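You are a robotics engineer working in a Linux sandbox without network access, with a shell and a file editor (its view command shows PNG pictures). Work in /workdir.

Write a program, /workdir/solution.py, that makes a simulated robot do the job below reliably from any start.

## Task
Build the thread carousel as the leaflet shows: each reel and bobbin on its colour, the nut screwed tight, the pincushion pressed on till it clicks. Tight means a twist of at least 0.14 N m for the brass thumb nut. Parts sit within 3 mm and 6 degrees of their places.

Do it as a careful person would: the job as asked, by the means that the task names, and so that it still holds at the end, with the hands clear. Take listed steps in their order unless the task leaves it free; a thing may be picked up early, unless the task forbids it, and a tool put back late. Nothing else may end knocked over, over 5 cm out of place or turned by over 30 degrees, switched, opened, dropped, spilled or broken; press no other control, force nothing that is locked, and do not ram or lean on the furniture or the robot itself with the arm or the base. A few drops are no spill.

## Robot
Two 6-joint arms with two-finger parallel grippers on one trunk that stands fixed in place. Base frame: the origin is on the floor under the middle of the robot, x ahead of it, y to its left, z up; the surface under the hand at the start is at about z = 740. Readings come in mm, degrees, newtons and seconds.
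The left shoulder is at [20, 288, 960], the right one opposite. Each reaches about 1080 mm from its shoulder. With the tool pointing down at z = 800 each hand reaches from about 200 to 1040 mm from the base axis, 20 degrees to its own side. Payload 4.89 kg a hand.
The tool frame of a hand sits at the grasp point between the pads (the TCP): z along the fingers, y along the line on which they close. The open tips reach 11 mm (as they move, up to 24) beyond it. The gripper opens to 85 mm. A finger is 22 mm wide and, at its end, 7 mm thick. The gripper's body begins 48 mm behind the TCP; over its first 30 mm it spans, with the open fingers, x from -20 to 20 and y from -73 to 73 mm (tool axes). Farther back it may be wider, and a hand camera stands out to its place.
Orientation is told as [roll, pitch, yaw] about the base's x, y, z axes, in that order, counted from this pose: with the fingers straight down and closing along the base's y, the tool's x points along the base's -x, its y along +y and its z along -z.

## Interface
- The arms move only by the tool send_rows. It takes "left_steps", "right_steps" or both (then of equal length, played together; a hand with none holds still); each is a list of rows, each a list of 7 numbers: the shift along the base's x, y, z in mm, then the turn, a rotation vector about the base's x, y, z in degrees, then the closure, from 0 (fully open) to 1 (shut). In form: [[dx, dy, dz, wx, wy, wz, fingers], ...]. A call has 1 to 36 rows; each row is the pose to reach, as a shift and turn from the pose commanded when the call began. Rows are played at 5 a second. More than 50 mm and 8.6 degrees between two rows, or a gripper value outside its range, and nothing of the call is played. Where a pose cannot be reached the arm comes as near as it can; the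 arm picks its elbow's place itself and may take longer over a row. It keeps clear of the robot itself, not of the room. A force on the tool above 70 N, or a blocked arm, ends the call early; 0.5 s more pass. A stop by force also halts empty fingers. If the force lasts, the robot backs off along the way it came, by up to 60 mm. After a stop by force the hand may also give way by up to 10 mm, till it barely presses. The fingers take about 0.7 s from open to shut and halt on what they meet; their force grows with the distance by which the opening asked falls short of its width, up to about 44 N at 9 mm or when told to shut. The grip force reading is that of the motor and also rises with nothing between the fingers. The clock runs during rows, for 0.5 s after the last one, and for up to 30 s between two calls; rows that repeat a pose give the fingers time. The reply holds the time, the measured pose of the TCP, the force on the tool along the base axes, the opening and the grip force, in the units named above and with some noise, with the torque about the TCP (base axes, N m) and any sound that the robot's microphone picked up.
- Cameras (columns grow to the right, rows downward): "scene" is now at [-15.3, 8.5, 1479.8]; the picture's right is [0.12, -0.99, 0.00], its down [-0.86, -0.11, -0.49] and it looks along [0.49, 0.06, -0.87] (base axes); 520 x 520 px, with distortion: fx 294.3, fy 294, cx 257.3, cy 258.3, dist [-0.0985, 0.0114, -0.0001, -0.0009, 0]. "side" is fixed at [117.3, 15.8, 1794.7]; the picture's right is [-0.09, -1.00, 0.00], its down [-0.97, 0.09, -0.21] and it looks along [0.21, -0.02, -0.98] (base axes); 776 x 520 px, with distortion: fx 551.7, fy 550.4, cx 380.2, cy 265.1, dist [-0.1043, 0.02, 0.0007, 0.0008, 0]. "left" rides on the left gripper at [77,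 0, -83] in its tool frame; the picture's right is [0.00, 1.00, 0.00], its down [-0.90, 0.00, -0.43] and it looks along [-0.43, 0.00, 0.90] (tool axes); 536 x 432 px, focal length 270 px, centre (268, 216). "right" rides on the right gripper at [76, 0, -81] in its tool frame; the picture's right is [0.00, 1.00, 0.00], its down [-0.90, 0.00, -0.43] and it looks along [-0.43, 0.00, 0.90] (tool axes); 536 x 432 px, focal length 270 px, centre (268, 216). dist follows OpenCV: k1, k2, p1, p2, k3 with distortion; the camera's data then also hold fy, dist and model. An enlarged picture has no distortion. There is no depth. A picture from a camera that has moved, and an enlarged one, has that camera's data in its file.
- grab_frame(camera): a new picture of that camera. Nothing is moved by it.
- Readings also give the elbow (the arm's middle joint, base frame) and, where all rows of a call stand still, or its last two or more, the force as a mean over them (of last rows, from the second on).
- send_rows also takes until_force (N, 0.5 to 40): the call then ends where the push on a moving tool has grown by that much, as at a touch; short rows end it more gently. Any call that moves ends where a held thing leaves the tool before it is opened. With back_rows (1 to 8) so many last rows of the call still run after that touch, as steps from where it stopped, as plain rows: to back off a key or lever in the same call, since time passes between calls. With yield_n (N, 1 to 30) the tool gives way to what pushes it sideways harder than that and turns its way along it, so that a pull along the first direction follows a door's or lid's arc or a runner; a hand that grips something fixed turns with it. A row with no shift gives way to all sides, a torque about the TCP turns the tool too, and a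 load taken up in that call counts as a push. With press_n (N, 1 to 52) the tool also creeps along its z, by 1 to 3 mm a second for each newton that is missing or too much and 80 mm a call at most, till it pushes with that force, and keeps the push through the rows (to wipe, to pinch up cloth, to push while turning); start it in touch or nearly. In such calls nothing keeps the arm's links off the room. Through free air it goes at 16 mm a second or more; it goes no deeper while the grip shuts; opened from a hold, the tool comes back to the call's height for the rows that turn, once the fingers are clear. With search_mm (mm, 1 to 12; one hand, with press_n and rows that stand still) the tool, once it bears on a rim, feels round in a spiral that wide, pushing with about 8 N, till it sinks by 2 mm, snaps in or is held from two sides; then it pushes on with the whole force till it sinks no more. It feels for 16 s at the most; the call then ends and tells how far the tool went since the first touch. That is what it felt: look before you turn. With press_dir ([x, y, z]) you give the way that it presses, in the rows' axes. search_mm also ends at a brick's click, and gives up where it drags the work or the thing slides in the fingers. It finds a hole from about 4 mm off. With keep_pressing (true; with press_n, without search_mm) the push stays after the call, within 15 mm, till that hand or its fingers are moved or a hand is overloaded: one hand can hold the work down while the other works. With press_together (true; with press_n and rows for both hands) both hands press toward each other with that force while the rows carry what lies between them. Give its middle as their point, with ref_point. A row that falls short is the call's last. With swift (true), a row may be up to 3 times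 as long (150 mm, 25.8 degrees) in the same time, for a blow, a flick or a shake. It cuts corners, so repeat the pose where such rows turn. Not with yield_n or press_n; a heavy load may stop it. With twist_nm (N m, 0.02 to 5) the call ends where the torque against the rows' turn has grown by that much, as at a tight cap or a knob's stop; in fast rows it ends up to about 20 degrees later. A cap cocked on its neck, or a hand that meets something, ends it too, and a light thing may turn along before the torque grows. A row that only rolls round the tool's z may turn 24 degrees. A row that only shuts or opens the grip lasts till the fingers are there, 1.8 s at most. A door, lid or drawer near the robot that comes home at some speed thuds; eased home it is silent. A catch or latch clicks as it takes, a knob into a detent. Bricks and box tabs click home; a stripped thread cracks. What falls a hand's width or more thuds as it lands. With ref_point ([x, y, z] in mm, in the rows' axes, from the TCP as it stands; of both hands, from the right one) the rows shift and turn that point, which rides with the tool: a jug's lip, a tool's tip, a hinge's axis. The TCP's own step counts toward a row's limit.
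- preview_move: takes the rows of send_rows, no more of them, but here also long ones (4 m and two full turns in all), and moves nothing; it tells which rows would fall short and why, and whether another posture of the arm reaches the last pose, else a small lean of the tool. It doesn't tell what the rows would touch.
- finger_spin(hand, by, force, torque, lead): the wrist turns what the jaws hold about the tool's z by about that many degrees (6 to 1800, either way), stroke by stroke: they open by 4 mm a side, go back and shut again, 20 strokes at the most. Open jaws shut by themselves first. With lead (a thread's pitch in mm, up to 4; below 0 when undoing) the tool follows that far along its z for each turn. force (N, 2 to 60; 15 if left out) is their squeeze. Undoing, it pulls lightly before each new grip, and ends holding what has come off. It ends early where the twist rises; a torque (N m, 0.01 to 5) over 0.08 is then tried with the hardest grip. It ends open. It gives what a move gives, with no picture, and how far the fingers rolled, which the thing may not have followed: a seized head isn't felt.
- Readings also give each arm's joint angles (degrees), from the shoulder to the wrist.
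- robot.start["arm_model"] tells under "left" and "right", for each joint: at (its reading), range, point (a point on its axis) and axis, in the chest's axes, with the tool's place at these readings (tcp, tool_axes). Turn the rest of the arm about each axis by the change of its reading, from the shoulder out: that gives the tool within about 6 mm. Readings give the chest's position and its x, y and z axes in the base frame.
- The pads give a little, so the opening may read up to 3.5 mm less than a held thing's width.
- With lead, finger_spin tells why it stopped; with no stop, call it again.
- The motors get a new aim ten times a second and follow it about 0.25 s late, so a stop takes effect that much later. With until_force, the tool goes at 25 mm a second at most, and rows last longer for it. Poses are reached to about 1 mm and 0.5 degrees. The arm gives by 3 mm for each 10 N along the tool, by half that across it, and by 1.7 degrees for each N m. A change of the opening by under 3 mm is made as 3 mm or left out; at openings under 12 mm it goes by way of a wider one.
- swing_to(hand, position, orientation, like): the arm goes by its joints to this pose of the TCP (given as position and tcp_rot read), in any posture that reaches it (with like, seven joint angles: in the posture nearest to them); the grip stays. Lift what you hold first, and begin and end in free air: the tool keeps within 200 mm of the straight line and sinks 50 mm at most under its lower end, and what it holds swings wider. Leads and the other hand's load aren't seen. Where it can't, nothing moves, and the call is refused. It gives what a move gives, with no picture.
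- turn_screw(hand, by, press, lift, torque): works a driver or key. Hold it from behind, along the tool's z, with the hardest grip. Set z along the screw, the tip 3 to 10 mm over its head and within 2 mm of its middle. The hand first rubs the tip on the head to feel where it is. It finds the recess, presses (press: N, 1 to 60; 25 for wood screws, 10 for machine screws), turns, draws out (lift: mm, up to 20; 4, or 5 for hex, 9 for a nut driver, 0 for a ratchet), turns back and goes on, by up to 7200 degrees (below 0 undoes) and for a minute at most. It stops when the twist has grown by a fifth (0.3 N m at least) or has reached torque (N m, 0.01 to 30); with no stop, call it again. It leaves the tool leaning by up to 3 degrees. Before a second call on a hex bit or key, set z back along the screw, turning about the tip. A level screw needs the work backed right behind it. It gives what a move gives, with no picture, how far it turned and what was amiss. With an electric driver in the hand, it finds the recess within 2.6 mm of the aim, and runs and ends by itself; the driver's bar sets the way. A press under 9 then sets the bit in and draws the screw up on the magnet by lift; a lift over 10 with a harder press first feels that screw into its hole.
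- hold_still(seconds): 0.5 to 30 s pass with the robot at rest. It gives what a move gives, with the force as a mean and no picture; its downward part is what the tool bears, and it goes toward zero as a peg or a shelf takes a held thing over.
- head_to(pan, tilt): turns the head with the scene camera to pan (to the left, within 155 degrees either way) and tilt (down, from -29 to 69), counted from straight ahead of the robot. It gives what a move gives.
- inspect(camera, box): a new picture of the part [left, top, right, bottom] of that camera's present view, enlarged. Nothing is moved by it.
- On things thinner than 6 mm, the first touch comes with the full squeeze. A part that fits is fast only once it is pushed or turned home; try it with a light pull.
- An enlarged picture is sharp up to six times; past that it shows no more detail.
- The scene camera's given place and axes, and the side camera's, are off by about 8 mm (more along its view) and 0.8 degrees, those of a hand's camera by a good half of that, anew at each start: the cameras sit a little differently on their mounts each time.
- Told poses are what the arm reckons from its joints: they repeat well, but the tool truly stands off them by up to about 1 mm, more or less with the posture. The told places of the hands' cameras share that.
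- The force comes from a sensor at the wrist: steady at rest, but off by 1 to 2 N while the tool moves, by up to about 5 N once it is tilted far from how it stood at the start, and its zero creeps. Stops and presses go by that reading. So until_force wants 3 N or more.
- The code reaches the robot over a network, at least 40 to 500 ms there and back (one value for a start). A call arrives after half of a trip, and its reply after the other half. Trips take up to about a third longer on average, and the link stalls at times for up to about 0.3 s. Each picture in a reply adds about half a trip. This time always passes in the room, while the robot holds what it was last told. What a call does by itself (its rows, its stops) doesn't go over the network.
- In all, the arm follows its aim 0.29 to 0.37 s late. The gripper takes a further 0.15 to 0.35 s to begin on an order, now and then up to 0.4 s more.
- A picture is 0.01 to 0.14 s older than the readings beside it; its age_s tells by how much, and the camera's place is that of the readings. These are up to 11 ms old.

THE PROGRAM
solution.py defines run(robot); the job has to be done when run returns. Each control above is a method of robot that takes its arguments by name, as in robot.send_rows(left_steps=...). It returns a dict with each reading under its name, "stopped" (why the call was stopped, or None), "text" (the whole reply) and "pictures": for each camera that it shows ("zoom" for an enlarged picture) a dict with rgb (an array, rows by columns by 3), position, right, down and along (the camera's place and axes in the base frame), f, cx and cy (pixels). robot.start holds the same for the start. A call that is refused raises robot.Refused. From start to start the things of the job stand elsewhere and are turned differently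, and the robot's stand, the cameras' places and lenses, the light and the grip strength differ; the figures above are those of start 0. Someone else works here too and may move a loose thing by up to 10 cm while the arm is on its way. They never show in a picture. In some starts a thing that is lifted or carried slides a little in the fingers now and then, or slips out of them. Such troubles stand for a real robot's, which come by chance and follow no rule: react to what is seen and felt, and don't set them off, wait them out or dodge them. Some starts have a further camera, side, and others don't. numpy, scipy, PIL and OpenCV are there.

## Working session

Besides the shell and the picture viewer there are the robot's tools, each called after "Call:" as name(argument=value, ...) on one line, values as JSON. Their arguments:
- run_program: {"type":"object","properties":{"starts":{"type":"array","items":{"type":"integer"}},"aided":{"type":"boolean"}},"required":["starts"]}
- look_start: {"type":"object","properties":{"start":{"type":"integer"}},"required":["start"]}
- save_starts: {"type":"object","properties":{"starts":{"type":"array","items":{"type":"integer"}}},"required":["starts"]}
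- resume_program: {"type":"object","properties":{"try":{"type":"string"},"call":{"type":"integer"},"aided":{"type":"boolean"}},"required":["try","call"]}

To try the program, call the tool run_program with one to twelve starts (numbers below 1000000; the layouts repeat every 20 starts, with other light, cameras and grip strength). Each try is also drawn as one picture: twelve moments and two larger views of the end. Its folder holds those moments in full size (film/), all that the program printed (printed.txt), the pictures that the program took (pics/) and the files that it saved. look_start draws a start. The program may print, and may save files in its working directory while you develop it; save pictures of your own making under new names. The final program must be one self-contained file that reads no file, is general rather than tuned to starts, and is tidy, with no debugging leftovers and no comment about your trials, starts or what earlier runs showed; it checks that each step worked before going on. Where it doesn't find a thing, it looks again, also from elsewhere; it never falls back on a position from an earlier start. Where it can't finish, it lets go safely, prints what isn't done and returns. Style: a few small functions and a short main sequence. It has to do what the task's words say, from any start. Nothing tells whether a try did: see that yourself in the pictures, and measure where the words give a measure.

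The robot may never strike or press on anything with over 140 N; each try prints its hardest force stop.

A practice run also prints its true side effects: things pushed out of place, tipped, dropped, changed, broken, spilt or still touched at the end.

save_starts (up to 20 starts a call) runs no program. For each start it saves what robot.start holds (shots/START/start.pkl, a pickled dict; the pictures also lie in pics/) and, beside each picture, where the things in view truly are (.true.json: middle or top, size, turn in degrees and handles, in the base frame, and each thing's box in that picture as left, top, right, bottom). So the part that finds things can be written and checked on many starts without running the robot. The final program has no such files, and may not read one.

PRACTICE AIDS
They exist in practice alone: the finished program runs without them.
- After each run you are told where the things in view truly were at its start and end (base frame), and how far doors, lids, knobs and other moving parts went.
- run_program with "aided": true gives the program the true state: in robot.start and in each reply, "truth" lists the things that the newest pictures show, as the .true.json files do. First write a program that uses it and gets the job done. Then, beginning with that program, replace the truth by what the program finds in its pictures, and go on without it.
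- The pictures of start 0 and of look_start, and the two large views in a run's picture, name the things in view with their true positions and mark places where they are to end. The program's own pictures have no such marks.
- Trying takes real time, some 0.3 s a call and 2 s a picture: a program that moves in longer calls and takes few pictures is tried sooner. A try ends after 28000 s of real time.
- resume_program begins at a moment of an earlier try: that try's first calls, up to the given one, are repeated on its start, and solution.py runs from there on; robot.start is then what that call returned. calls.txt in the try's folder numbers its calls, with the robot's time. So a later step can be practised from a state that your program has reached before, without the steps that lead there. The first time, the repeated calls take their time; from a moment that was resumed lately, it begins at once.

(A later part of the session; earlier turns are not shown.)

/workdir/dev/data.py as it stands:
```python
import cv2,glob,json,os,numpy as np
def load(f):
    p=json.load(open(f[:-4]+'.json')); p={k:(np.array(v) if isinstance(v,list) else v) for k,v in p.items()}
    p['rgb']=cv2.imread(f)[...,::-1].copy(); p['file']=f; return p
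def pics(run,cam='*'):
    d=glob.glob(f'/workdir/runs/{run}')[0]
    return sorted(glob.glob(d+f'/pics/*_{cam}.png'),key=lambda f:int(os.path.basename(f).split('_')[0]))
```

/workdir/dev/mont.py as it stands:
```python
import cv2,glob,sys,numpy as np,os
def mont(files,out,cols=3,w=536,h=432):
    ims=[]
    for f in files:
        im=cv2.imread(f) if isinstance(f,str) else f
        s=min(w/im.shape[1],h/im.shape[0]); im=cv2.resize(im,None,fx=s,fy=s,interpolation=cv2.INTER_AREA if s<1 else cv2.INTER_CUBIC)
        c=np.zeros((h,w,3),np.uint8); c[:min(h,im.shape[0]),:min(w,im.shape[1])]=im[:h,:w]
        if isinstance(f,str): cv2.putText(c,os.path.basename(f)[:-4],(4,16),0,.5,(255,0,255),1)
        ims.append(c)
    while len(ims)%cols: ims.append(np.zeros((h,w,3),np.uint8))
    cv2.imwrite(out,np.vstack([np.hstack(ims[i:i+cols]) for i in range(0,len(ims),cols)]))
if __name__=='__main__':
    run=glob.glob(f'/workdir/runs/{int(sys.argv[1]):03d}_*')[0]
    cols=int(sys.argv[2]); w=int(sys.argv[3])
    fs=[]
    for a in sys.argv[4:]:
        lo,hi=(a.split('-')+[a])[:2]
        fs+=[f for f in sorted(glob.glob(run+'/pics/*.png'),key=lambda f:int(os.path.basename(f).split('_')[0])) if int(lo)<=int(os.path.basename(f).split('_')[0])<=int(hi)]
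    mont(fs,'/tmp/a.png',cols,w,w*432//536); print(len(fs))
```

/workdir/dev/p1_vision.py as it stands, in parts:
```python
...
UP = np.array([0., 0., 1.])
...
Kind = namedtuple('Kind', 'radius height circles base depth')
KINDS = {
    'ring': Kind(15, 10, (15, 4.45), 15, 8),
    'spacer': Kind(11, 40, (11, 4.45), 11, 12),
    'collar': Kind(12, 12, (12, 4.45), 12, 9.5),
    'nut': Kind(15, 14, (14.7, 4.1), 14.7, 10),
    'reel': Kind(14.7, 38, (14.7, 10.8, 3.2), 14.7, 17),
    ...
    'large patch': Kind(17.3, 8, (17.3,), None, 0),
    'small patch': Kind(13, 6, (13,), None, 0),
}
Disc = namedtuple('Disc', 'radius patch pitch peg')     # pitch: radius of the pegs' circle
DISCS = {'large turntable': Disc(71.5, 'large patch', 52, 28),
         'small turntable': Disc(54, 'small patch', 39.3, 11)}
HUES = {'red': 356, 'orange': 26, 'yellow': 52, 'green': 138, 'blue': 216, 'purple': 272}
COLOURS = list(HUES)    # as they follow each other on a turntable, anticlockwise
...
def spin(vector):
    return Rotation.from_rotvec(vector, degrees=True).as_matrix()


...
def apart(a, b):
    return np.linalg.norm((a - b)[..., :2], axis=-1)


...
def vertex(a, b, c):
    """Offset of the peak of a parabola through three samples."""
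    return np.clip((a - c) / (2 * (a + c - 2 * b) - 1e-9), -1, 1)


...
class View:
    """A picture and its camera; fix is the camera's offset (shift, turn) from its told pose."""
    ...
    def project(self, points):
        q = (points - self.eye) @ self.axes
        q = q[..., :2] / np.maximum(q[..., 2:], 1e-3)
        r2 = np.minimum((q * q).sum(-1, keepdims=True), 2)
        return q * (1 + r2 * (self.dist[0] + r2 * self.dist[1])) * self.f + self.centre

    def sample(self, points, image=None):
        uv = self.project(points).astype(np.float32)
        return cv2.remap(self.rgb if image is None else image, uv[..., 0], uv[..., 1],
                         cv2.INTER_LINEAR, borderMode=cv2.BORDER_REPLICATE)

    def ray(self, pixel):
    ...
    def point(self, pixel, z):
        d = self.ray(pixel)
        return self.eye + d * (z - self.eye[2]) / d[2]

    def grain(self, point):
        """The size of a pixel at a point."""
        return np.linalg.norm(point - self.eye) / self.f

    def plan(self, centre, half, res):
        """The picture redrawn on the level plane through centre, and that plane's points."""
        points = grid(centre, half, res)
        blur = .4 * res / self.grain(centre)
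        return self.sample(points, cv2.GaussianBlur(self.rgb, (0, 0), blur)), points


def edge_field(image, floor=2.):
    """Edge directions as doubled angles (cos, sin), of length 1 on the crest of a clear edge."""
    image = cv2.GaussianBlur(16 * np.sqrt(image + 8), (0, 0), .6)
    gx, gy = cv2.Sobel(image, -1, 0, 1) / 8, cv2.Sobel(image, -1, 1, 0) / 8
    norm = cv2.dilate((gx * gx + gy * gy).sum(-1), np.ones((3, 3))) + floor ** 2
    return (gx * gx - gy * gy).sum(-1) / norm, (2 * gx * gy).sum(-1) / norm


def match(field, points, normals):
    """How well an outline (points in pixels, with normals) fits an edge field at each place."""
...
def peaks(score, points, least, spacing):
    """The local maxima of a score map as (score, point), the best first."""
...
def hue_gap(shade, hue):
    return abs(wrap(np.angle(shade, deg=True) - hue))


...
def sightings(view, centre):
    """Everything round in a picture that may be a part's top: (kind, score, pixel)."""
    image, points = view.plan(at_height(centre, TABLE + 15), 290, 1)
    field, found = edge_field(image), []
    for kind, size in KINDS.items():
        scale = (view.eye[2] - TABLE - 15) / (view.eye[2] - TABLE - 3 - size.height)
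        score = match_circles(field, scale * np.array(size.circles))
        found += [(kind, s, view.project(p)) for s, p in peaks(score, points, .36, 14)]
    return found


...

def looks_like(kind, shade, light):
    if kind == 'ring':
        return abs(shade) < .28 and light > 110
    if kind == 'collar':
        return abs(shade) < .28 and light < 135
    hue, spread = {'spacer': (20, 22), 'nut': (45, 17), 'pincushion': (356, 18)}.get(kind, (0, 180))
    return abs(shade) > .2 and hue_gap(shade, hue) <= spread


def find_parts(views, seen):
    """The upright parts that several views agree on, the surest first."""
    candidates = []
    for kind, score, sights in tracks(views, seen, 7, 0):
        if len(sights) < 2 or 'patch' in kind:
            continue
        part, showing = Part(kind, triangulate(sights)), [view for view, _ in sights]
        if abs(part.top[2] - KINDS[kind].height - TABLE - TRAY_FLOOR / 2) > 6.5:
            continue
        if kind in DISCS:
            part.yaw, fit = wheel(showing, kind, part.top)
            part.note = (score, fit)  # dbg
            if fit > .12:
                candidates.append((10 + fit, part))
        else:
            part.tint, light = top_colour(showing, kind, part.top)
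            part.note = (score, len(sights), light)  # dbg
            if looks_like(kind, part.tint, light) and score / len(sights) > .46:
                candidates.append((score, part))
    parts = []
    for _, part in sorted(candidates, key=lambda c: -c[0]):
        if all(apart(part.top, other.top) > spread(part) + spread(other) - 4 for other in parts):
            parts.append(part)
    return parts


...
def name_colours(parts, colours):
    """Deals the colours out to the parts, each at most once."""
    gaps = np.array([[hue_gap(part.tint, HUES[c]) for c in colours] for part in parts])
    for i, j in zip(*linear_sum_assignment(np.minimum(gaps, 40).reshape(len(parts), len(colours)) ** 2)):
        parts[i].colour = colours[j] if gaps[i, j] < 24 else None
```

View /tmp/a.png

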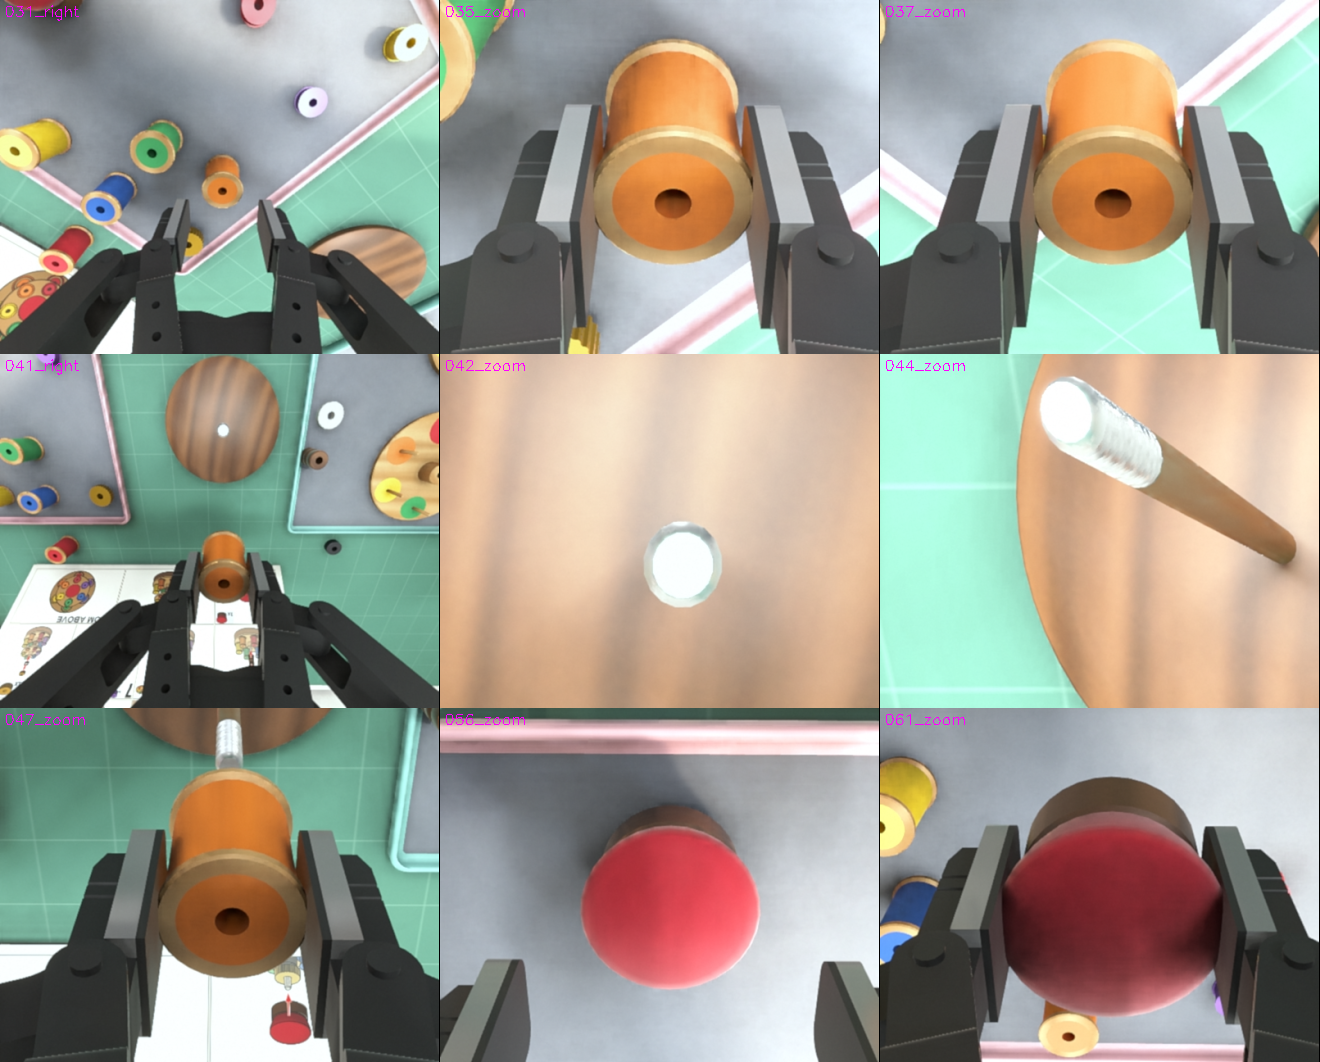

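```bash
cd /workdir/dev; python3 - <<'E'
s=open('p1_vision.py').read()
s=s.replace("""    'small patch': Kind(13, 6, (13,), None, 0),
}
""","""    'small patch': Kind(13, 6, (13,), None, 0),
    'spindle': Kind(4, 17, (3.06,), None, 0),
    'base': Kind(71.5, 16, (71.5,), None, 0),
}
PARTS = list(KINDS)[:9]
""")
s=s.replace("'green': 138, 'blue': 216, 'purple': 272","'green': 126, 'blue': 218, 'purple': 282")
s=s.replace("""    for kind, size in KINDS.items():
        scale""","""    for kind, size in list(KINDS.items())[:11]:
        scale""")
open('p1_vision.py','w').write(s)
E
cat > p2_fit.py <<'E'
from p1_vision import *  # dbg


# ---------------------------------------------------------------- measuring closely

Fit = namedtuple('Fit', 'top axis support')     # support: the share of the outline that shows


def outline(kind, top, axis, eye):
    """Points on the edges of a thing that show from eye, and the edges' directions there."""
    size, across = KINDS[kind], np.cross(axis, eye - top + 1e-3)
    gap = np.linalg.norm(across)
    across, angles = across / gap, np.radians(np.arange(0, 360, 5))[:, None]
    out = np.cos(angles) * np.cross(across, axis) + np.sin(angles) * across
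    edges = [(top + r * out, np.cross(axis, out)) for r in size.circles]
    if size.base:
        near = out[gap * np.cos(angles[:, 0]) > size.base + 16]
        edges.append((top - size.height * axis + size.base * near, np.cross(axis, near)))
    if kind == 'spindle' and gap < 20:
        edges.append((top - axis + size.radius * out, np.cross(axis, out)))
    elif kind == 'spindle':
        down = np.linspace(2, size.height, 30)[:, None] * axis
        edges += [(top + side * size.radius * across - down, down / down[:, 2:]) for side in (-1, 1)]
    return [np.vstack(column) for column in zip(*edges)]


def spot(view, kind, top, reach, axis=UP):
    """The places within reach of top, on its level, where a thing's outline fits: (score, top)."""
    res = max(KINDS[kind].radius / 36, view.grain(top))
    edge, along = outline(kind, top, axis, view.eye)
    flat, ahead = ((view.eye - top + (p - view.eye) * (top - view.eye)[2] / (p - view.eye)[:, 2:])[:, :2]
                   for p in (edge, edge + .01 * along))
    image, points = view.plan(top, reach + np.abs(flat).max() + 3 * res, res)
    score = match(edge_field(image), flat / res, (ahead - flat)[:, ::-1] * [1, -1])
    return peaks(score * (apart(points, top) < reach), points, .1, 8 * res)


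def nearest_edges(view, points, along, band):
    """The clearest edge within band of each point: (pixels, normals, weights)."""
    pixels = view.project(points)
    along = view.project(points + .01 * along) - pixels
    along /= np.linalg.norm(along, axis=1, keepdims=True)
    normals, t = along[:, ::-1] * [1, -1], np.arange(-round(band) - 3, round(band) + 3.1, .5)
    strips = np.mean([view.read((pixels + k * along)[:, None] + t[:, None] * normals[:, None])
                      for k in (-2, -1, 0, 1, 2)], 0)
    rise = np.linalg.norm(gaussian_filter1d(strips, 2, axis=1, order=1), axis=-1)
    rise /= np.sqrt(strips.mean((1, 2)) + 30)[:, None]
    best = np.argmax((rise * (1 - .5 * (t / t[-1]) ** 2))[:, 4:-4], 1) + 4
    around = [rise[np.arange(len(best)), best + k] for k in (-1, 0, 1)]
    offsets = t[best] + .5 * vertex(*around)
    return pixels + offsets[:, None] * normals, normals, around[1] ** 2 / (around[1] ** 2 + .01)


def refine(views, kind, top, axis=UP, lean=.01, rise=3.):
    """Fits a thing's outline to the edges; lean and rise tell how unsure its tilt and height are."""
    start, x = top, np.zeros(5)
    for band in (2, 1, .5, .5):
        turn, edges = spin([*x[3:], 0]), []
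        for view in views:
            unit = max(.12, KINDS[kind].radius / 120, .6 * view.grain(top)) / view.grain(top)
            points, along = outline(kind, start + x[:3], turn @ axis, view.eye)
            edges.append((view, unit, (points - start - x[:3]) @ turn,
                          *nearest_edges(view, points, along, 3 * band * unit)))

        def misses(x):
            return np.concatenate([((view.project(start + x[:3] + body @ spin([*x[3:], 0]).T) - pixels)
                                    * normals).sum(1) / unit for view, unit, body, pixels, normals, _ in edges])

        weights = np.concatenate([edge[-1] for edge in edges])
        x = least_squares(lambda x: np.append(.3 * weights * np.arcsinh(2 * misses(x) / band) * band,
                                              x[2:] / [rise, lean, lean] / 2),
                          x, loss='cauchy', f_scale=.3 * band + .3).x
    return Fit(start + x[:3], spin([*x[3:], 0]) @ axis, np.mean(weights * (abs(misses(x)) < 1.5)))
E
python3 - <<'E'
s=open('/workdir/dev/p1_vision.py').read()
s=s.replace("""    def sample(self, points, image=None):
        uv = self.project(points).astype(np.float32)
        return cv2.remap(self.rgb if image is None else image, uv[..., 0], uv[..., 1],
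                         cv2.INTER_LINEAR, borderMode=cv2.BORDER_REPLICATE)
""","""    def read(self, pixels, image=None):
        return cv2.remap(self.rgb if image is None else image, pixels.astype(np.float32), None,
                         cv2.INTER_LINEAR, borderMode=cv2.BORDER_REPLICATE)

    def sample(self, points, image=None):
        return self.read(self.project(points), image)
""")
open('/workdir/dev/p1_vision.py','w').write(s)
E
python3 t5.py | tail -40; ls ../runs/003_start0/pics | grep png | tr '\n' ' '; cat ../runs/005_start0/pics/035_zoom.json; python3 mont.py 3 5 300 1-99
```

```text
0 [ 9. -6.]; 1 [-17.  -8.]; 2 [-25.  -3.]; 3 [-3.  8.]; 4 [-14.  -0.]; 5 [25.  5.]; 6 [-11.  15.]; 7 [12. 23.]; 8 [ 3. 13.]; 9 [7. 6.]; 10 [30. -4.]; 11 [-2.  4.]; 12 [1. 1.]; 13 [-24.   9.]; 14 [-17.   9.]; 15 [-6.  0.]; 16 [4. 4.]; 17 [1. 1.]; 18 [-6.  0.]; 19 [-16.  15.]; 
   0.0 calib [-2.83 -0.96 -4.13  0.83  0.13 -0.32] 19 0.17 [-0.17  0.1   0.02 -0.11]
004_start0 left 6 4.1 []
   0.0 calib [  0.38   1.65 -12.33  -0.18  -0.82  -0.2 ] 20 0.14 [-0.    0.01  0.08 -0.02]
004_start0 right 14 4.1 [('blue', -143), ('blue', -138), ('green', 127), ('green', 133), ('orange', 28), ('orange', 25), ('purple', -91), ('purple', -87), ('red', -3), ('red', 0), ('yellow', 50), ('yellow', 52)]
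   0.0 calib [ -2.66  -2.36 -12.45   0.13   0.57  -0.34] 19 0.11 [-0.07  0.1   0.08 -0.09]
004_start5 left 6 4.1 []
   0.0 calib [ 1.11  7.35 10.36 -0.05  0.03  0.05] 23 0.15 [-0.11  0.03 -0.   -0.1 ]
004_start5 right 14 3.3 [('blue', -143), ('blue', -139), ('green', 124), ('green', 121), ('orange', 24), ('orange', 24), ('purple', -71), ('purple', -73), ('red', 1), ('red', 0), ('yellow', 47), ('yellow', 47)]
   0.0 calib [ 5.18  1.29 -1.64  0.22  0.33 -0.02] 24 0.11 [-0.08  0.05  0.01 -0.04]
   nut None [593.57 318.49 754.48] 34 0.22 0.0 [  2.06   3.   209.24] white bearing ring
004_start10 left 6 4.6 []
   0.0 calib [-1.24 -2.06  6.12  0.53 -0.43  0.09] 12 0.19 [ 0.   -0.06 -0.04  0.02]
004_start10 right 14 3.1 [('blue', -140), ('blue', -144), ('green', 106), ('green', 121), ('orange', 26), ('orange', 23), ('purple', -68), ('purple', -61), ('red', 2), ('red', 0), ('yellow', 44), ('yellow', 51)]
   0.0 calib [ 5.09  6.87  3.   -0.2  -0.3  -0.04] 24 0.06 [-0.03 -0.   -0.01 -0.  ]
   collar None [488.35 223.65 756.85] 29 0.18 0.0 [ 2.46  4.   51.91] black collar
   large turntable None [500.44 326.29 773.31] 0 0 179.5 [1.9  0.34] large turntable
   ring None [329.62 220.12 755.35] 38 0.18 0.0 [  2.79   4.   186.64] white bearing ring
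   ring None [628.56 172.02 750.17] 48 0.17 0.0 [  2.06   3.   188.09] white bearing ring
   small turntable None [350.06 337.6  771.17] 0 0 5.0 [2.4  0.29] small turntable
   spacer None [532.16 223.59 784.82] 23 0.43 0.0 [  2.42   4.   102.33] long brown spacer
004_start17 left 6 3.7 []
   0.0 calib [ 2.47 -4.13  0.86 -0.88 -0.45  0.19] 13 0.1 [ 0.08 -0.1  -0.03  0.04]
   bobbin blue [ 307.13 -239.91  757.08] -141 0.46 0.0 [  2.81   4.   225.66] 
   bobbin red [ 378.94 -282.6   757.05] 0 0.64 0.0 [  2.77   4.   236.28] red plastic bobbin
   bobbin yellow [ 454.71 -392.22  752.3 ] 48 0.75 0.0 [  2.63   4.   237.95] yellow plastic bobbin
   bobbin green [ 426.94 -216.55  757.16] 124 0.45 0.0 [  2.62   4.   229.62] green plastic bobbin
   bobbin orange [ 316.17 -342.73  757.02] 23 0.65 0.0 [  2.51   4.   234.48] orange plastic bobbin
   bobbin purple [ 324.77 -137.7   756.76] -69 0.43 0.0 [  2.14   3.   203.93] 
   nut None [ 331.42 -398.13  754.44] 52 0.64 0.0 [  2.88   4.   158.78] 
   pincushion None [ 441.02 -317.02  774.49] 4 0.54 0.0 [  2.62   4.   203.58] 
   reel purple [ 472.92 -268.43  783.35] -68 0.35 0.0 [  2.68   4.   207.36] 
   reel green [ 469.82 -213.49  783.34] 120 0.41 0.0 [  2.65   4.   232.04] green cotton reel
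   reel blue [ 620.29 -273.59  778.62] -144 0.43 0.0 [  2.46   4.   220.76] blue cotton reel
   reel yellow [ 518.02 -323.56  783.39] 50 0.58 0.0 [  2.1    4.   254.98] yellow cotton reel
   reel orange [ 472.66 -136.5   783.62] 26 0.61 0.0 [  2.04   4.   253.37] orange cotton reel
   reel red [ 619.21 -135.76  778.49] 2 0.66 0.0 [  1.69   3.   213.22] red cotton reel
004_start17 right 14 3.0 [('blue', -141), ('blue', -144), ('green', 120), ('green', 124), ('orange', 23), ('orange', 26), ('purple', -68), ('purple', -69), ('red', 0), ('red', 2), ('yellow', 48), ('yellow', 50)]
000_left.png 000_right.png 000_scene.png 000_side.png 005_left.png 006_zoom.png 008_zoom.png 011_zoom.png 013_zoom.png 016_zoom.png 019_left.png 021_zoom.png 023_left.png 024_zoom.png 028_right.png 030_zoom.png 033_zoom.png 035_zoom.png 038_zoom.png 043_left.png 044_zoom.png {"position": [355.8, -153.9, 869.3], "right": [-0.7058, 0.7084, 0.003], "down": [0.6412, 0.6371, 0.4277], "along": [0.301, 0.3039, -0.9039], "f": 834.5, "cx": 268.0, "cy": 49.4, "age_s": 0.054}17
```

View /tmp/a.png

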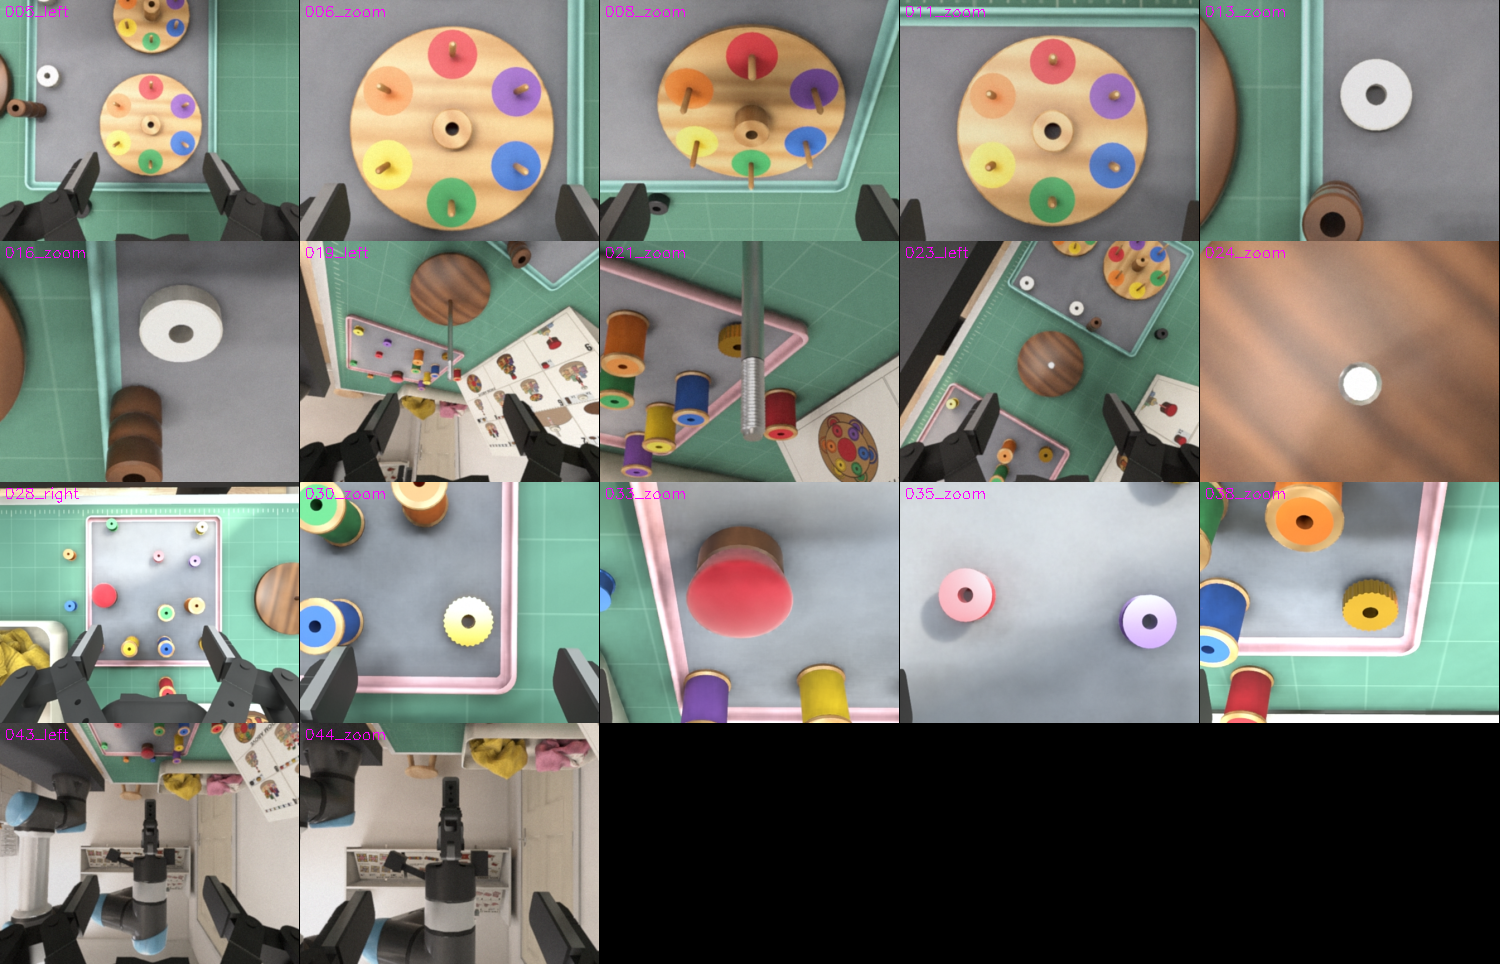

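```bash
cd /workdir/dev; python3 - <<'E'
s=open('p1_vision.py').read()
a=s.index("def looks_like"); b=s.index("def find_parts")
s=s[:a]+'''def looks_like(kind, shade, light):
    if kind == 'ring':
        return abs(shade) < .35 and light > 100
    if kind == 'collar':
        return abs(shade) < .35 and light < 135
    hue, spread, least = {'spacer': (20, 25, .15), 'nut': (45, 17, .35),
                          'pincushion': (356, 20, .25)}.get(kind, (0, 180, .17))
    return abs(shade) > least and hue_gap(shade, hue) <= spread


'''+s[b:]
s=s.replace("gaps[i, j] < 24","gaps[i, j] < (16 if HUES[colours[j]] < 40 else 32)")
open('p1_vision.py','w').write(s)
E
cat > t6.py <<'E'
from data import *; from p2_fit import *; from mont import mont
FIX={s:pickle.load(open(f'/tmp/fix_004_start0_{s}.pkl','rb')) for s in('left','right')}
def draw(v,kind,f):
    im=v.rgb.astype('u1')[...,::-1].copy()
    for p in v.project(outline(kind,f.top,f.axis,v.eye)[0]): cv2.circle(im,tuple((p*16).astype(int)),16,(255,0,255),-1,16,4)
    return im
if __name__=='__main__':
  ims=[]
  for run,n,side,kind,top,lean in [(3,6,'left','large turntable',(451,377,773),0),(3,8,'left','large turntable',(451,377,773),0),(3,8,'left','large patch',(399,377,753),0),
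   (3,11,'left','small turntable',(295,377,771),0),(3,13,'left','ring',(384,232,755),0),(3,16,'left','ring',(384,232,755),0),(3,24,'left','spindle',(396,100,913),0),(3,21,'left','spindle',(396,100,913),0),(3,23,'left','base',(396,100,756),0),
   (3,35,'right','bobbin',(312,-165,757),0),(3,38,'right','nut',None,0),(3,30,'right','nut',None,0),(5,35,'right','reel',(409,-99,783),10),(5,37,'right','reel',(409,-99,866),10),(5,47,'right','reel',(396,100,981),10),
   (5,42,'right','spindle',(396,100,913),0),(5,44,'right','spindle',(396,100,913),0),(5,58,'right','pincushion',(390,-268,775),0),(5,61,'right','pincushion',(390,-268,903),10),(5,31,'right','reel',(409,-99,783),0)]:
    f=glob.glob(f'/workdir/runs/{run:03d}_start0/pics/{n:03d}_*.png')[0]; v=View(load(f),FIX[side]); reach=10
    if top is None: top=v.point(np.array([370,255.] if n==38 else [375,300.]),759)
    top=np.array(top,float); t0=time.time()
    S=spot(v,kind,top,reach); t1=time.time(); F=refine([v],kind,S[0][1],lean=lean or .01)
    print(run,n,kind,[round(float(s),2) for s,_ in S[:2]],S[0][1]-top,F.top-top,np.degrees(F.axis[:2]),round(F.support,2),round(t1-t0,2),round(time.time()-t1,2))
    ims.append(draw(v,kind,F))
  mont(ims,'/tmp/a.png',5,380,306)
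E
python3 t6.py
```

```text
3 6 large turntable [0.76, 0.26] [ 0.85 -0.    0.  ] [0.82 0.03 1.3 ] [-0.  0.] 0.95 0.02 0.05
3 8 large turntable [0.59, 0.17] [1.15 0.12 0.  ] [0.89 0.13 0.34] [-0. -0.] 0.68 0.01 0.05
3 8 large patch [0.82, 0.13] [ 1.08 -0.03  0.  ] [ 0.97 -0.03  0.21] [ 0. -0.] 0.95 0.01 0.02
3 11 small turntable [0.81, 0.17] [0.54 0.24 0.  ] [ 0.54  0.27 -2.38] [ 0. -0.] 0.99 0.01 0.04
3 13 ring [0.78] [ 0.54 -0.55  0.  ] [ 0.47 -0.49 -1.03] [-0.  0.] 1.0 0.01 0.04
3 16 ring [0.64, 0.12] [ 0.46 -0.52  0.  ] [ 0.5  -0.53 -0.37] [0. 0.] 0.55 0.02 0.04
3 24 spindle [0.76, 0.25] [-1.45 -0.87  0.  ] [-1.42 -0.87 -1.74] [-0. -0.] 0.94 0.03 0.03
3 21 spindle [0.51, 0.35] [ 0.13 -2.38  0.  ] [-0.97 -0.76  0.78] [-0. -0.] 0.77 0.12 0.05
3 23 base [0.69] [-0.86  0.08  0.  ] [-1.13  0.08 -6.22] [-0. -0.] 0.97 0.01 0.03
3 35 bobbin [0.78, 0.15] [ 0.1 -0.8  0. ] [ 0.12 -0.48  1.54] [0. 0.] 0.88 0.01 0.03
3 38 nut [0.13, 0.13] [ 7.57 -4.98  0.  ] [ 5.27 -5.26  2.  ] [-0.  0.] 0.28 0.02 0.08
3 30 nut [0.11] [-2.31 -9.39  0.  ] [-3.95 -9.44  0.49] [-0.  0.] 0.19 0.01 0.14
5 35 reel [0.57, 0.17] [-0.69 -0.6   0.  ] [-0.82 -0.72  0.18] [-1.22 -1.02] 0.71 0.02 0.1
5 37 reel [0.61, 0.18] [-0.48 -1.05  0.  ] [-0.88 -1.46  0.62] [-0.41 -0.4 ] 0.72 0.02 0.04
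5 47 reel [0.67, 0.17] [ 0.42 -0.39  0.  ] [-0.19 -0.39  0.7 ] [-1.11  0.25] 0.71 0.03 0.05
5 42 spindle [0.63, 0.23] [ 0.52 -0.51  0.  ] [ 0.58 -0.5  -1.86] [0. 0.] 0.94 0.03 0.03
5 44 spindle [0.7, 0.32] [ 0.37 -0.09  0.  ] [0.68 0.4  1.47] [-0.  0.] 0.94 0.02 0.02Traceback (most recent call last):
  File "/workdir/dev/t6.py", line 13, in <module>
    f=glob.glob(f'/workdir/runs/{run:03d}_start0/pics/{n:03d}_*.png')[0]; v=View(load(f),FIX[side]); reach=10
      ~~~~~~~~~~~~~~~~~~~~~~~~~~~~~~~~~~~~~~~~~~~~~~~~~~~~~~~~~~~~~~~^^^
IndexError: list index out of range
```

View /tmp/a.png

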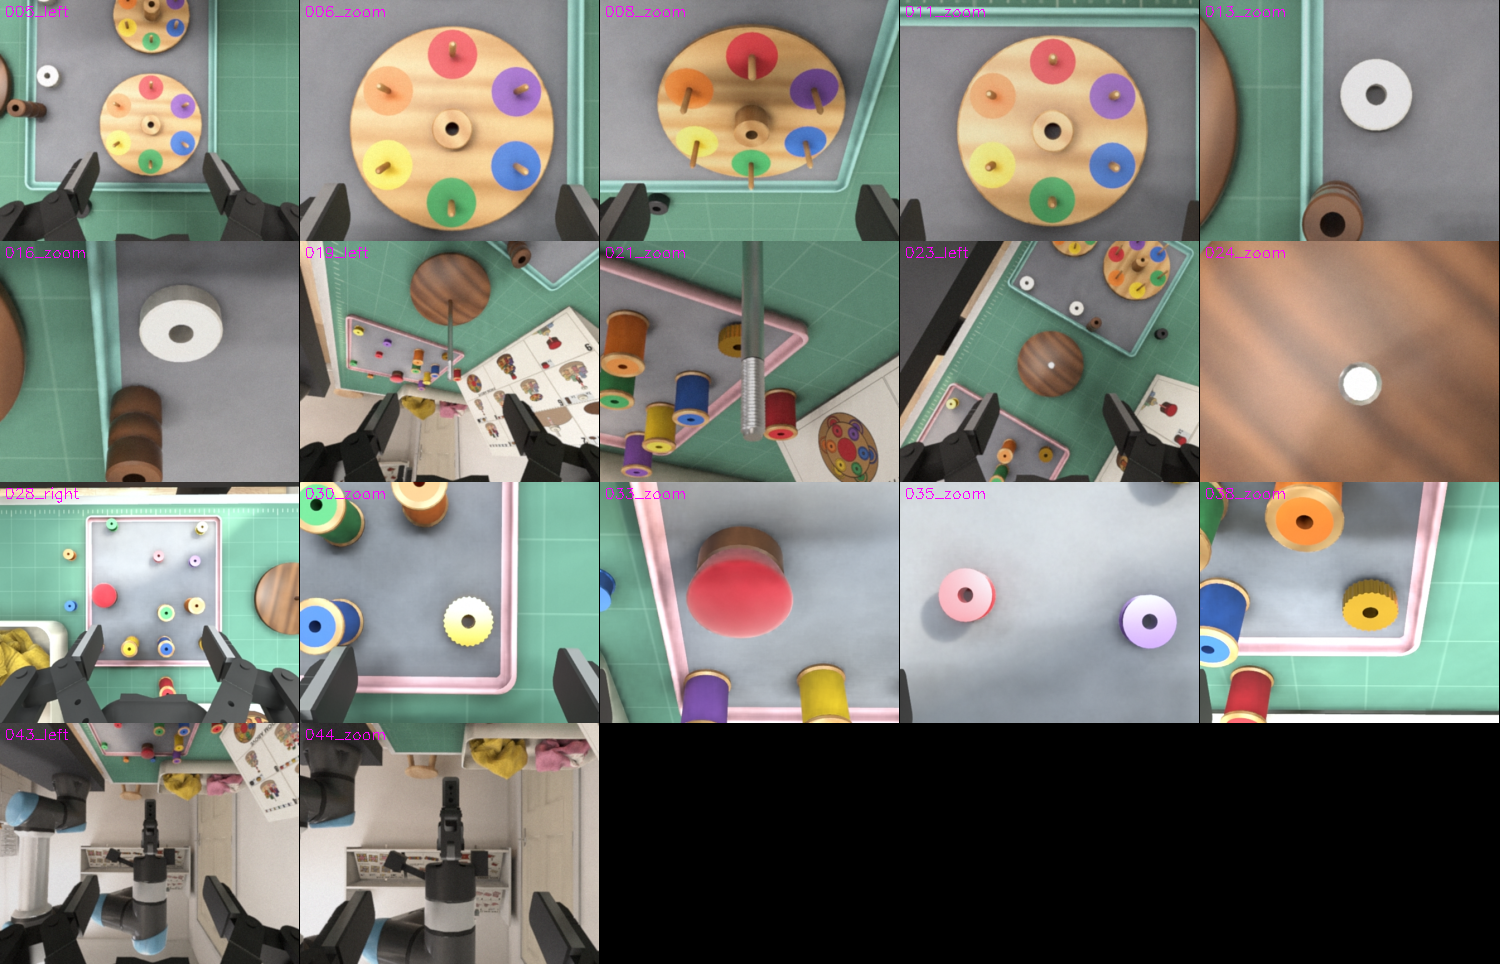

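```bash
cd /workdir/dev; sed -i 's/(5,58,/(5,56,/; s/\[370,255.\] if n==38 else \[375,300.\]/[304,233.] if n==38 else [300,249.]/' t6.py; python3 t6.py | tail -10
```

```text
3 38 nut [0.72, 0.17] [0.38 0.3  0.  ] [ 0.61  0.31 -0.2 ] [-0.  0.] 0.83 0.01 0.03
3 30 nut [0.67, 0.12] [0.22 0.47 0.  ] [0.13 0.4  1.65] [-0. -0.] 0.96 0.01 0.04
5 35 reel [0.57, 0.17] [-0.69 -0.6   0.  ] [-0.82 -0.72  0.18] [-1.22 -1.02] 0.71 0.02 0.07
5 37 reel [0.61, 0.18] [-0.48 -1.05  0.  ] [-0.88 -1.46  0.62] [-0.41 -0.4 ] 0.72 0.02 0.03
5 47 reel [0.67, 0.17] [ 0.42 -0.39  0.  ] [-0.19 -0.39  0.7 ] [-1.11  0.25] 0.71 0.02 0.04
5 42 spindle [0.63, 0.23] [ 0.52 -0.51  0.  ] [ 0.58 -0.5  -1.86] [0. 0.] 0.94 0.03 0.02
5 44 spindle [0.7, 0.32] [ 0.37 -0.09  0.  ] [0.68 0.4  1.47] [-0.  0.] 0.94 0.03 0.03
5 56 pincushion [0.71, 0.34] [-0.23 -1.18  0.  ] [-0.34 -2.43  2.06] [ 0. -0.] 0.57 0.01 0.08
5 61 pincushion [0.39, 0.29] [ 0.03 -3.28  0.  ] [ 0.16 -1.62 -1.99] [-0.41 -4.68] 0.62 0.02 0.08
5 31 reel [0.69, 0.14] [-0.17 -0.96  0.  ] [-0.28 -1.03  0.06] [-0. -0.] 0.86 0.01 0.05
```

View /tmp/a.png

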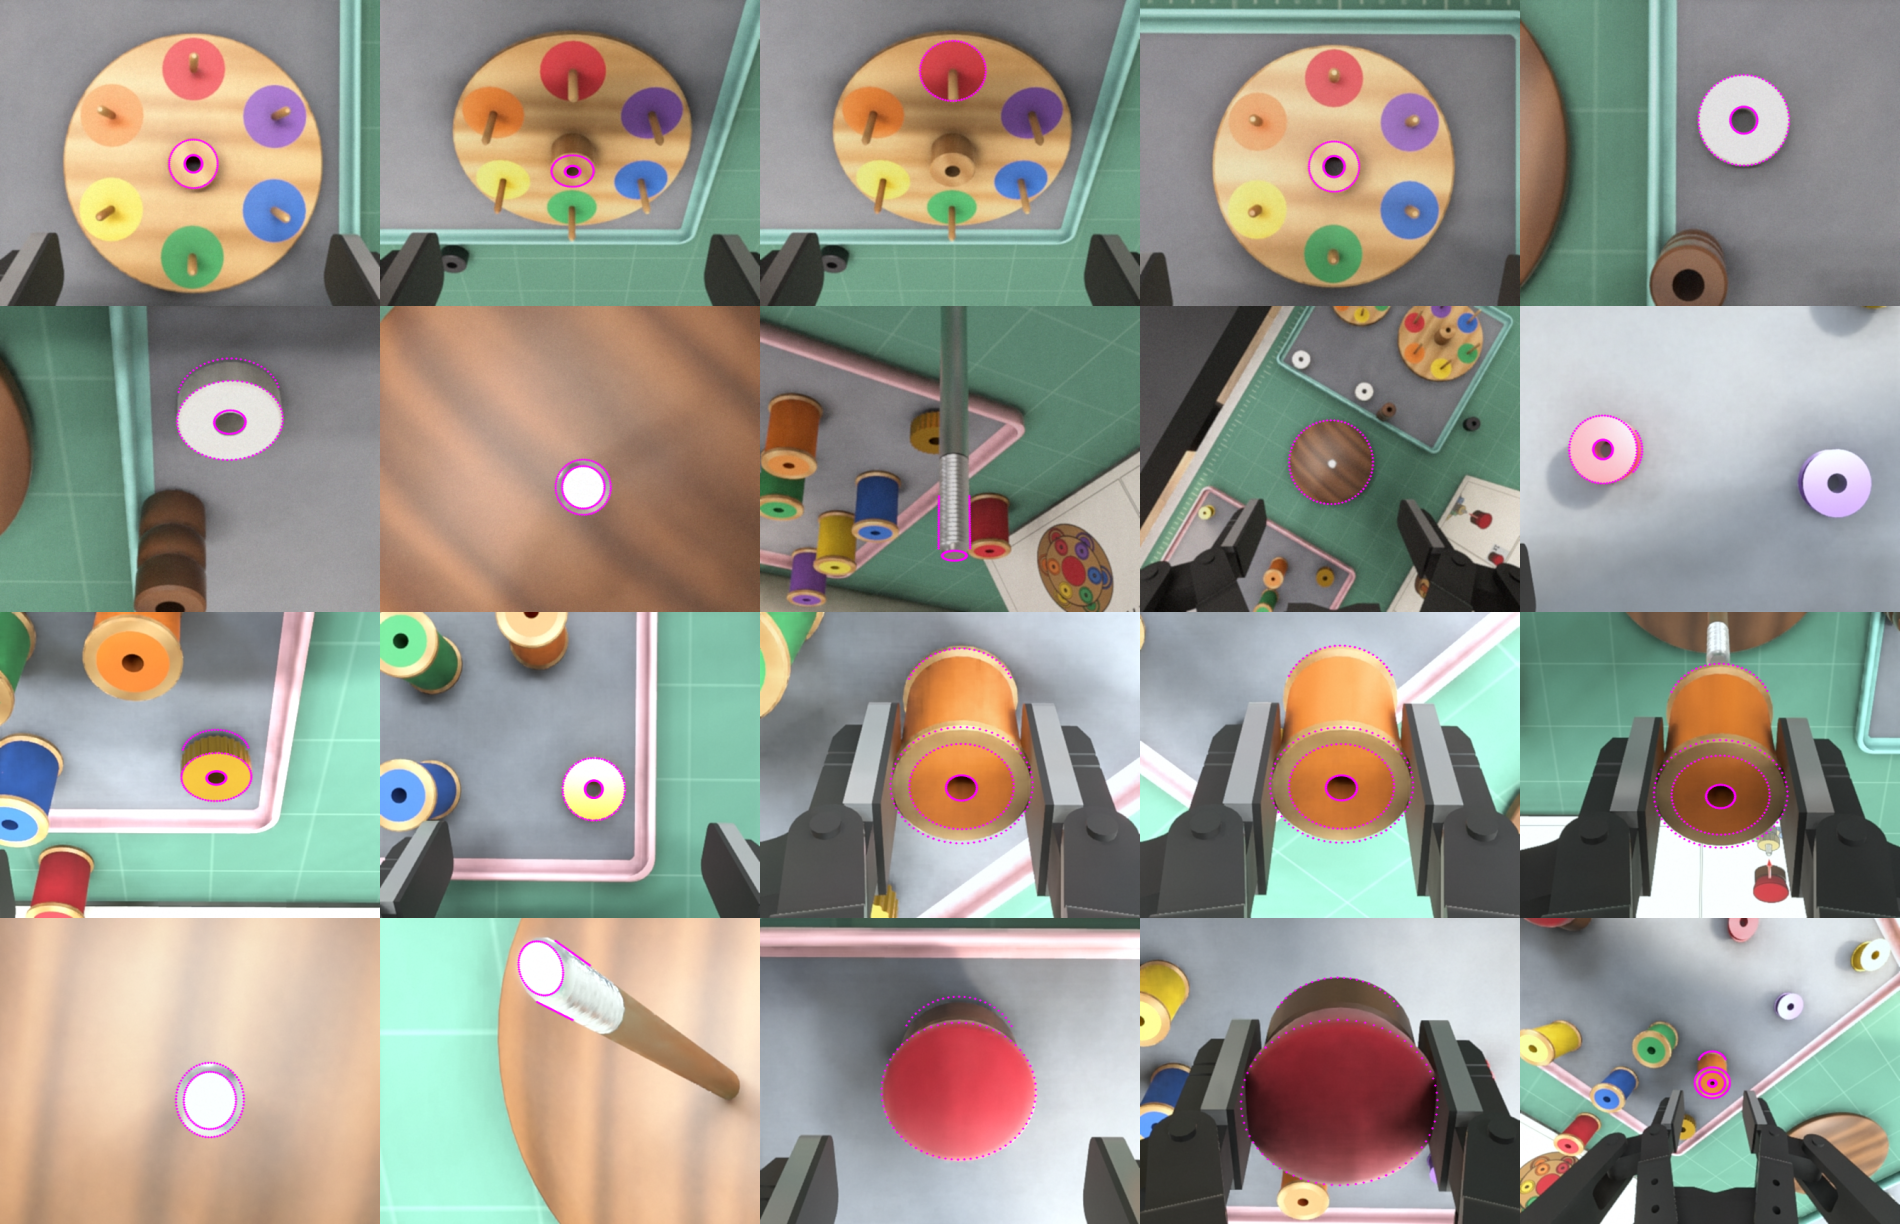

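```bash
cd /workdir/dev; cat > t7.py <<'E'
from data import *; from p2_fit import *
s=pickle.load(open('../shots/0/start.pkl','rb'))
print([ (j['range']) for j in s['arm_model']['left']['joints']] if 'joints' in s['arm_model']['left'] else s['arm_model']['left'])
def d(p,sg,z):
    r=np.hypot(p[0]-60,p[1]-420*sg); return np.hypot(np.sqrt(max(r*r-134**2,0))-100,z+242-960)
for i in range(20):
    T={}
    for c in('side','scene','left','right'):
        f=f'../shots/{i}/pics/000_{c}.true.json'
        if os.path.exists(f):
            for t in json.load(open(f))['things']: T[t['name'],tuple(t['centre'])]=t
    F=[t for t in T.values() if 'foot' in t['name']][0]['centre']
    L=[d(t['centre'],1,770) for t in T.values() if t['centre'][1]>F[1]+50]; R=[d(t['centre'],-1,770) for t in T.values() if t['centre'][1]<F[1]-50]
    Rh=[d(t['centre'],-1,970) for t in T.values() if t['centre'][1]<F[1]-50]
    print(i,F[:2],'L',int(min(L)),int(max(L)),'R',int(min(R)),int(max(R)),int(max(Rh)),'foot',int(d(F,1,970)),int(d(F,-1,970)))
E
python3 t7.py; tail -12 ../runs/005_start0/log.txt | cut -c1-700
```

```text
{'at': [16.88, 16.36, 0.0, 88.34, 104.85, 89.92, 16.91], 'range': [[-170.0, 170.0], [-95.0, 112.0], [0.0, 0.0], [2.0, 164.0], [-66.0, 273.0], [-170.0, 170.0], [-175.0, 175.0]], 'point': [[60.0, 420.0, 0.0], [19.9, 287.9, 0.0], [19.9, 287.9, 0.0], [172.5, 378.5, 407.8], [535.3, 268.4, 308.3], [498.4, 146.9, 308.3], [594.3, 117.6, 208.6]], 'axis': [[0.0, 0.0, -1.0], [0.2904, 0.9569, 0.0], [0.0, 0.0, 0.0], [0.2904, 0.9569, 0.0], [-0.2904, -0.9569, 0.0], [0.9569, -0.2904, 0.0026], [-0.0021, 0.002, 1.0]], 'slides': [False, False, False, False, False, False, False], 'tcp': [594.6, 117.4, 66.6], 'tool_axes': [[-1.0, -0.0005, -0.0021], [-0.0005, 1.0, -0.002], [0.0021, -0.002, -1.0]]}
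0 [396.0, 100.0] L 110 417 R 122 464 525 foot 426 563
1 [402.0, 58.0] L 137 394 R 155 482 541 foot 455 535
2 [407.0, 31.0] L 125 396 R 125 436 501 foot 475 518
3 [457.0, 138.0] L 163 461 R 156 490 549 foot 446 624
4 [468.0, 127.0] L 160 414 R 220 538 591 foot 459 622
5 [667.0, 131.0] L 381 657 R 424 699 741 foot 612 752
6 [666.0, 139.0] L 367 678 R 340 667 711 foot 608 756
7 [518.0, 139.0] L 191 511 R 264 581 631 foot 490 660
8 [446.0, -11.0] L 196 486 R 147 472 532 foot 527 512
9 [395.0, 124.0] L 105 363 R 104 501 558 foot 412 582
10 [775.0, 127.0] L 430 653 R 473 822 858 foot 707 829
11 [512.0, -20.0] L 244 489 R 163 517 573 foot 574 549
12 [449.0, 121.0] L 152 470 R 174 503 560 foot 449 607
13 [566.0, 125.0] L 263 516 R 251 598 647 foot 533 679
14 [564.0, 137.0] L 268 553 R 376 620 667 foot 526 687
15 [410.0, 98.0] L 110 375 R 217 464 525 foot 436 569
16 [444.0, 134.0] L 160 383 R 144 505 562 foot 439 614
17 [449.0, 9.0] L 177 509 R 140 514 570 foot 515 527
18 [410.0, 30.0] L 125 419 R 168 447 511 foot 478 519
19 [542.0, 123.0] L 233 559 R 306 638 684 foot 515 663
 52.6 [409.3, -98.3, 829.4] [0.2, 0.1, 44.8] F [-0.5, 0.5, -0.3] w 42.3 0.1 None []
 55.8 [408.8, -98.9, 787.1] [0.2, 0.2, 44.9] F [0.3, -0.1, 0.0] w 42.3 0.1 None []
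grip 57.4 [408.8, -98.9, 787.2] [0.2, 0.1, 44.9] F [0.3, -0.3, 0.3] w 29.2 33.9 None []
 59.5 [409.2, -99.3, 870.0] [0.2, 0.2, 44.9] F [0.2, -0.6, -0.2] w 29.2 34.8 None []
 64.3 [472.1, 100.4, 964.6] [0.0, -0.4, -0.1] F [-0.3, -0.1, -0.2] w 29.2 35.0 None []
down 76.2 [409.6, -99.0, 787.1] [0.0, -0.4, -0.1] F [0.2, -0.3, 0.9] w 29.2 34.1 stopped in row 11 (right hand): the force on the tool changed by as much as was asked; the commanded pose now lies on the row's line, as far along as the tool got []
 77.7 [409.6, -99.0, 787.1] [0.0, -0.4, -0.1] F [-0.1, -0.3, 0.8] w 41.1 0.0 None []
 86.6 [389.9, -267.5, 771.9] [-0.1, 0.3, 90.1] F [0.2, 0.1, 0.4] w 59.2 0.0 None []
grip 89.0 [389.8, -267.5, 772.3] [-0.1, 0.3, 90.1] F [0.0, 0.1, 0.7] w 44.4 41.8 None []
down 111.5 [390.3, -268.1, 772.2] [0.0, 0.2, 90.2] F [0.0, 0.4, 1.1] w 44.4 41.6 stopped in row 7 (right hand): the force on the tool changed by as much as was asked; the commanded pose now lies on the row's line, as far along as the tool got []
right hand would fall short: row 1 (row 1: joint 3 at its end (1 is at the shoulder); short by 148.0 mm and 0.0 degrees; no clear posture reaches the last pose from here)
{'stopped': None, 'text': 'every row is in reach', 'every row is in reach': '', 'truth': [{'name': 'carousel foot', 'centre': [396.0, 100.0, 826.0], 'size': [144.0, 144.0, 173.0], 'yaw': -10.0, 'tilt': 0, 'foot_top_z': [740.0, 913.0]}, {'name': 'white bearing ring', 'centre': [264.0, 225.0, 750.0], 'size': [30.0, 30.0, 10.0], 'yaw': 79.0, 'tilt': 0, 'foot_top_z': [745.0, 755.0]}, {'name': 'large turntable', 'centre': [451.0, 377.0, 763.0], 'size': [143.0, 143.0, 36.0], 'yaw': -90.0, 'tilt': 0, 'foot_top_z': [745.0, 781.0]}, {'name': 'long brown spacer', 'centre': [432.0, 215.0, 765.0], 'size': [22.0, 22.0, 40.0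], 'yaw': 116.0, 'tilt': 0, 'foot_top_z': [745.0, 785.0]}, {'name': 'white bearing
```

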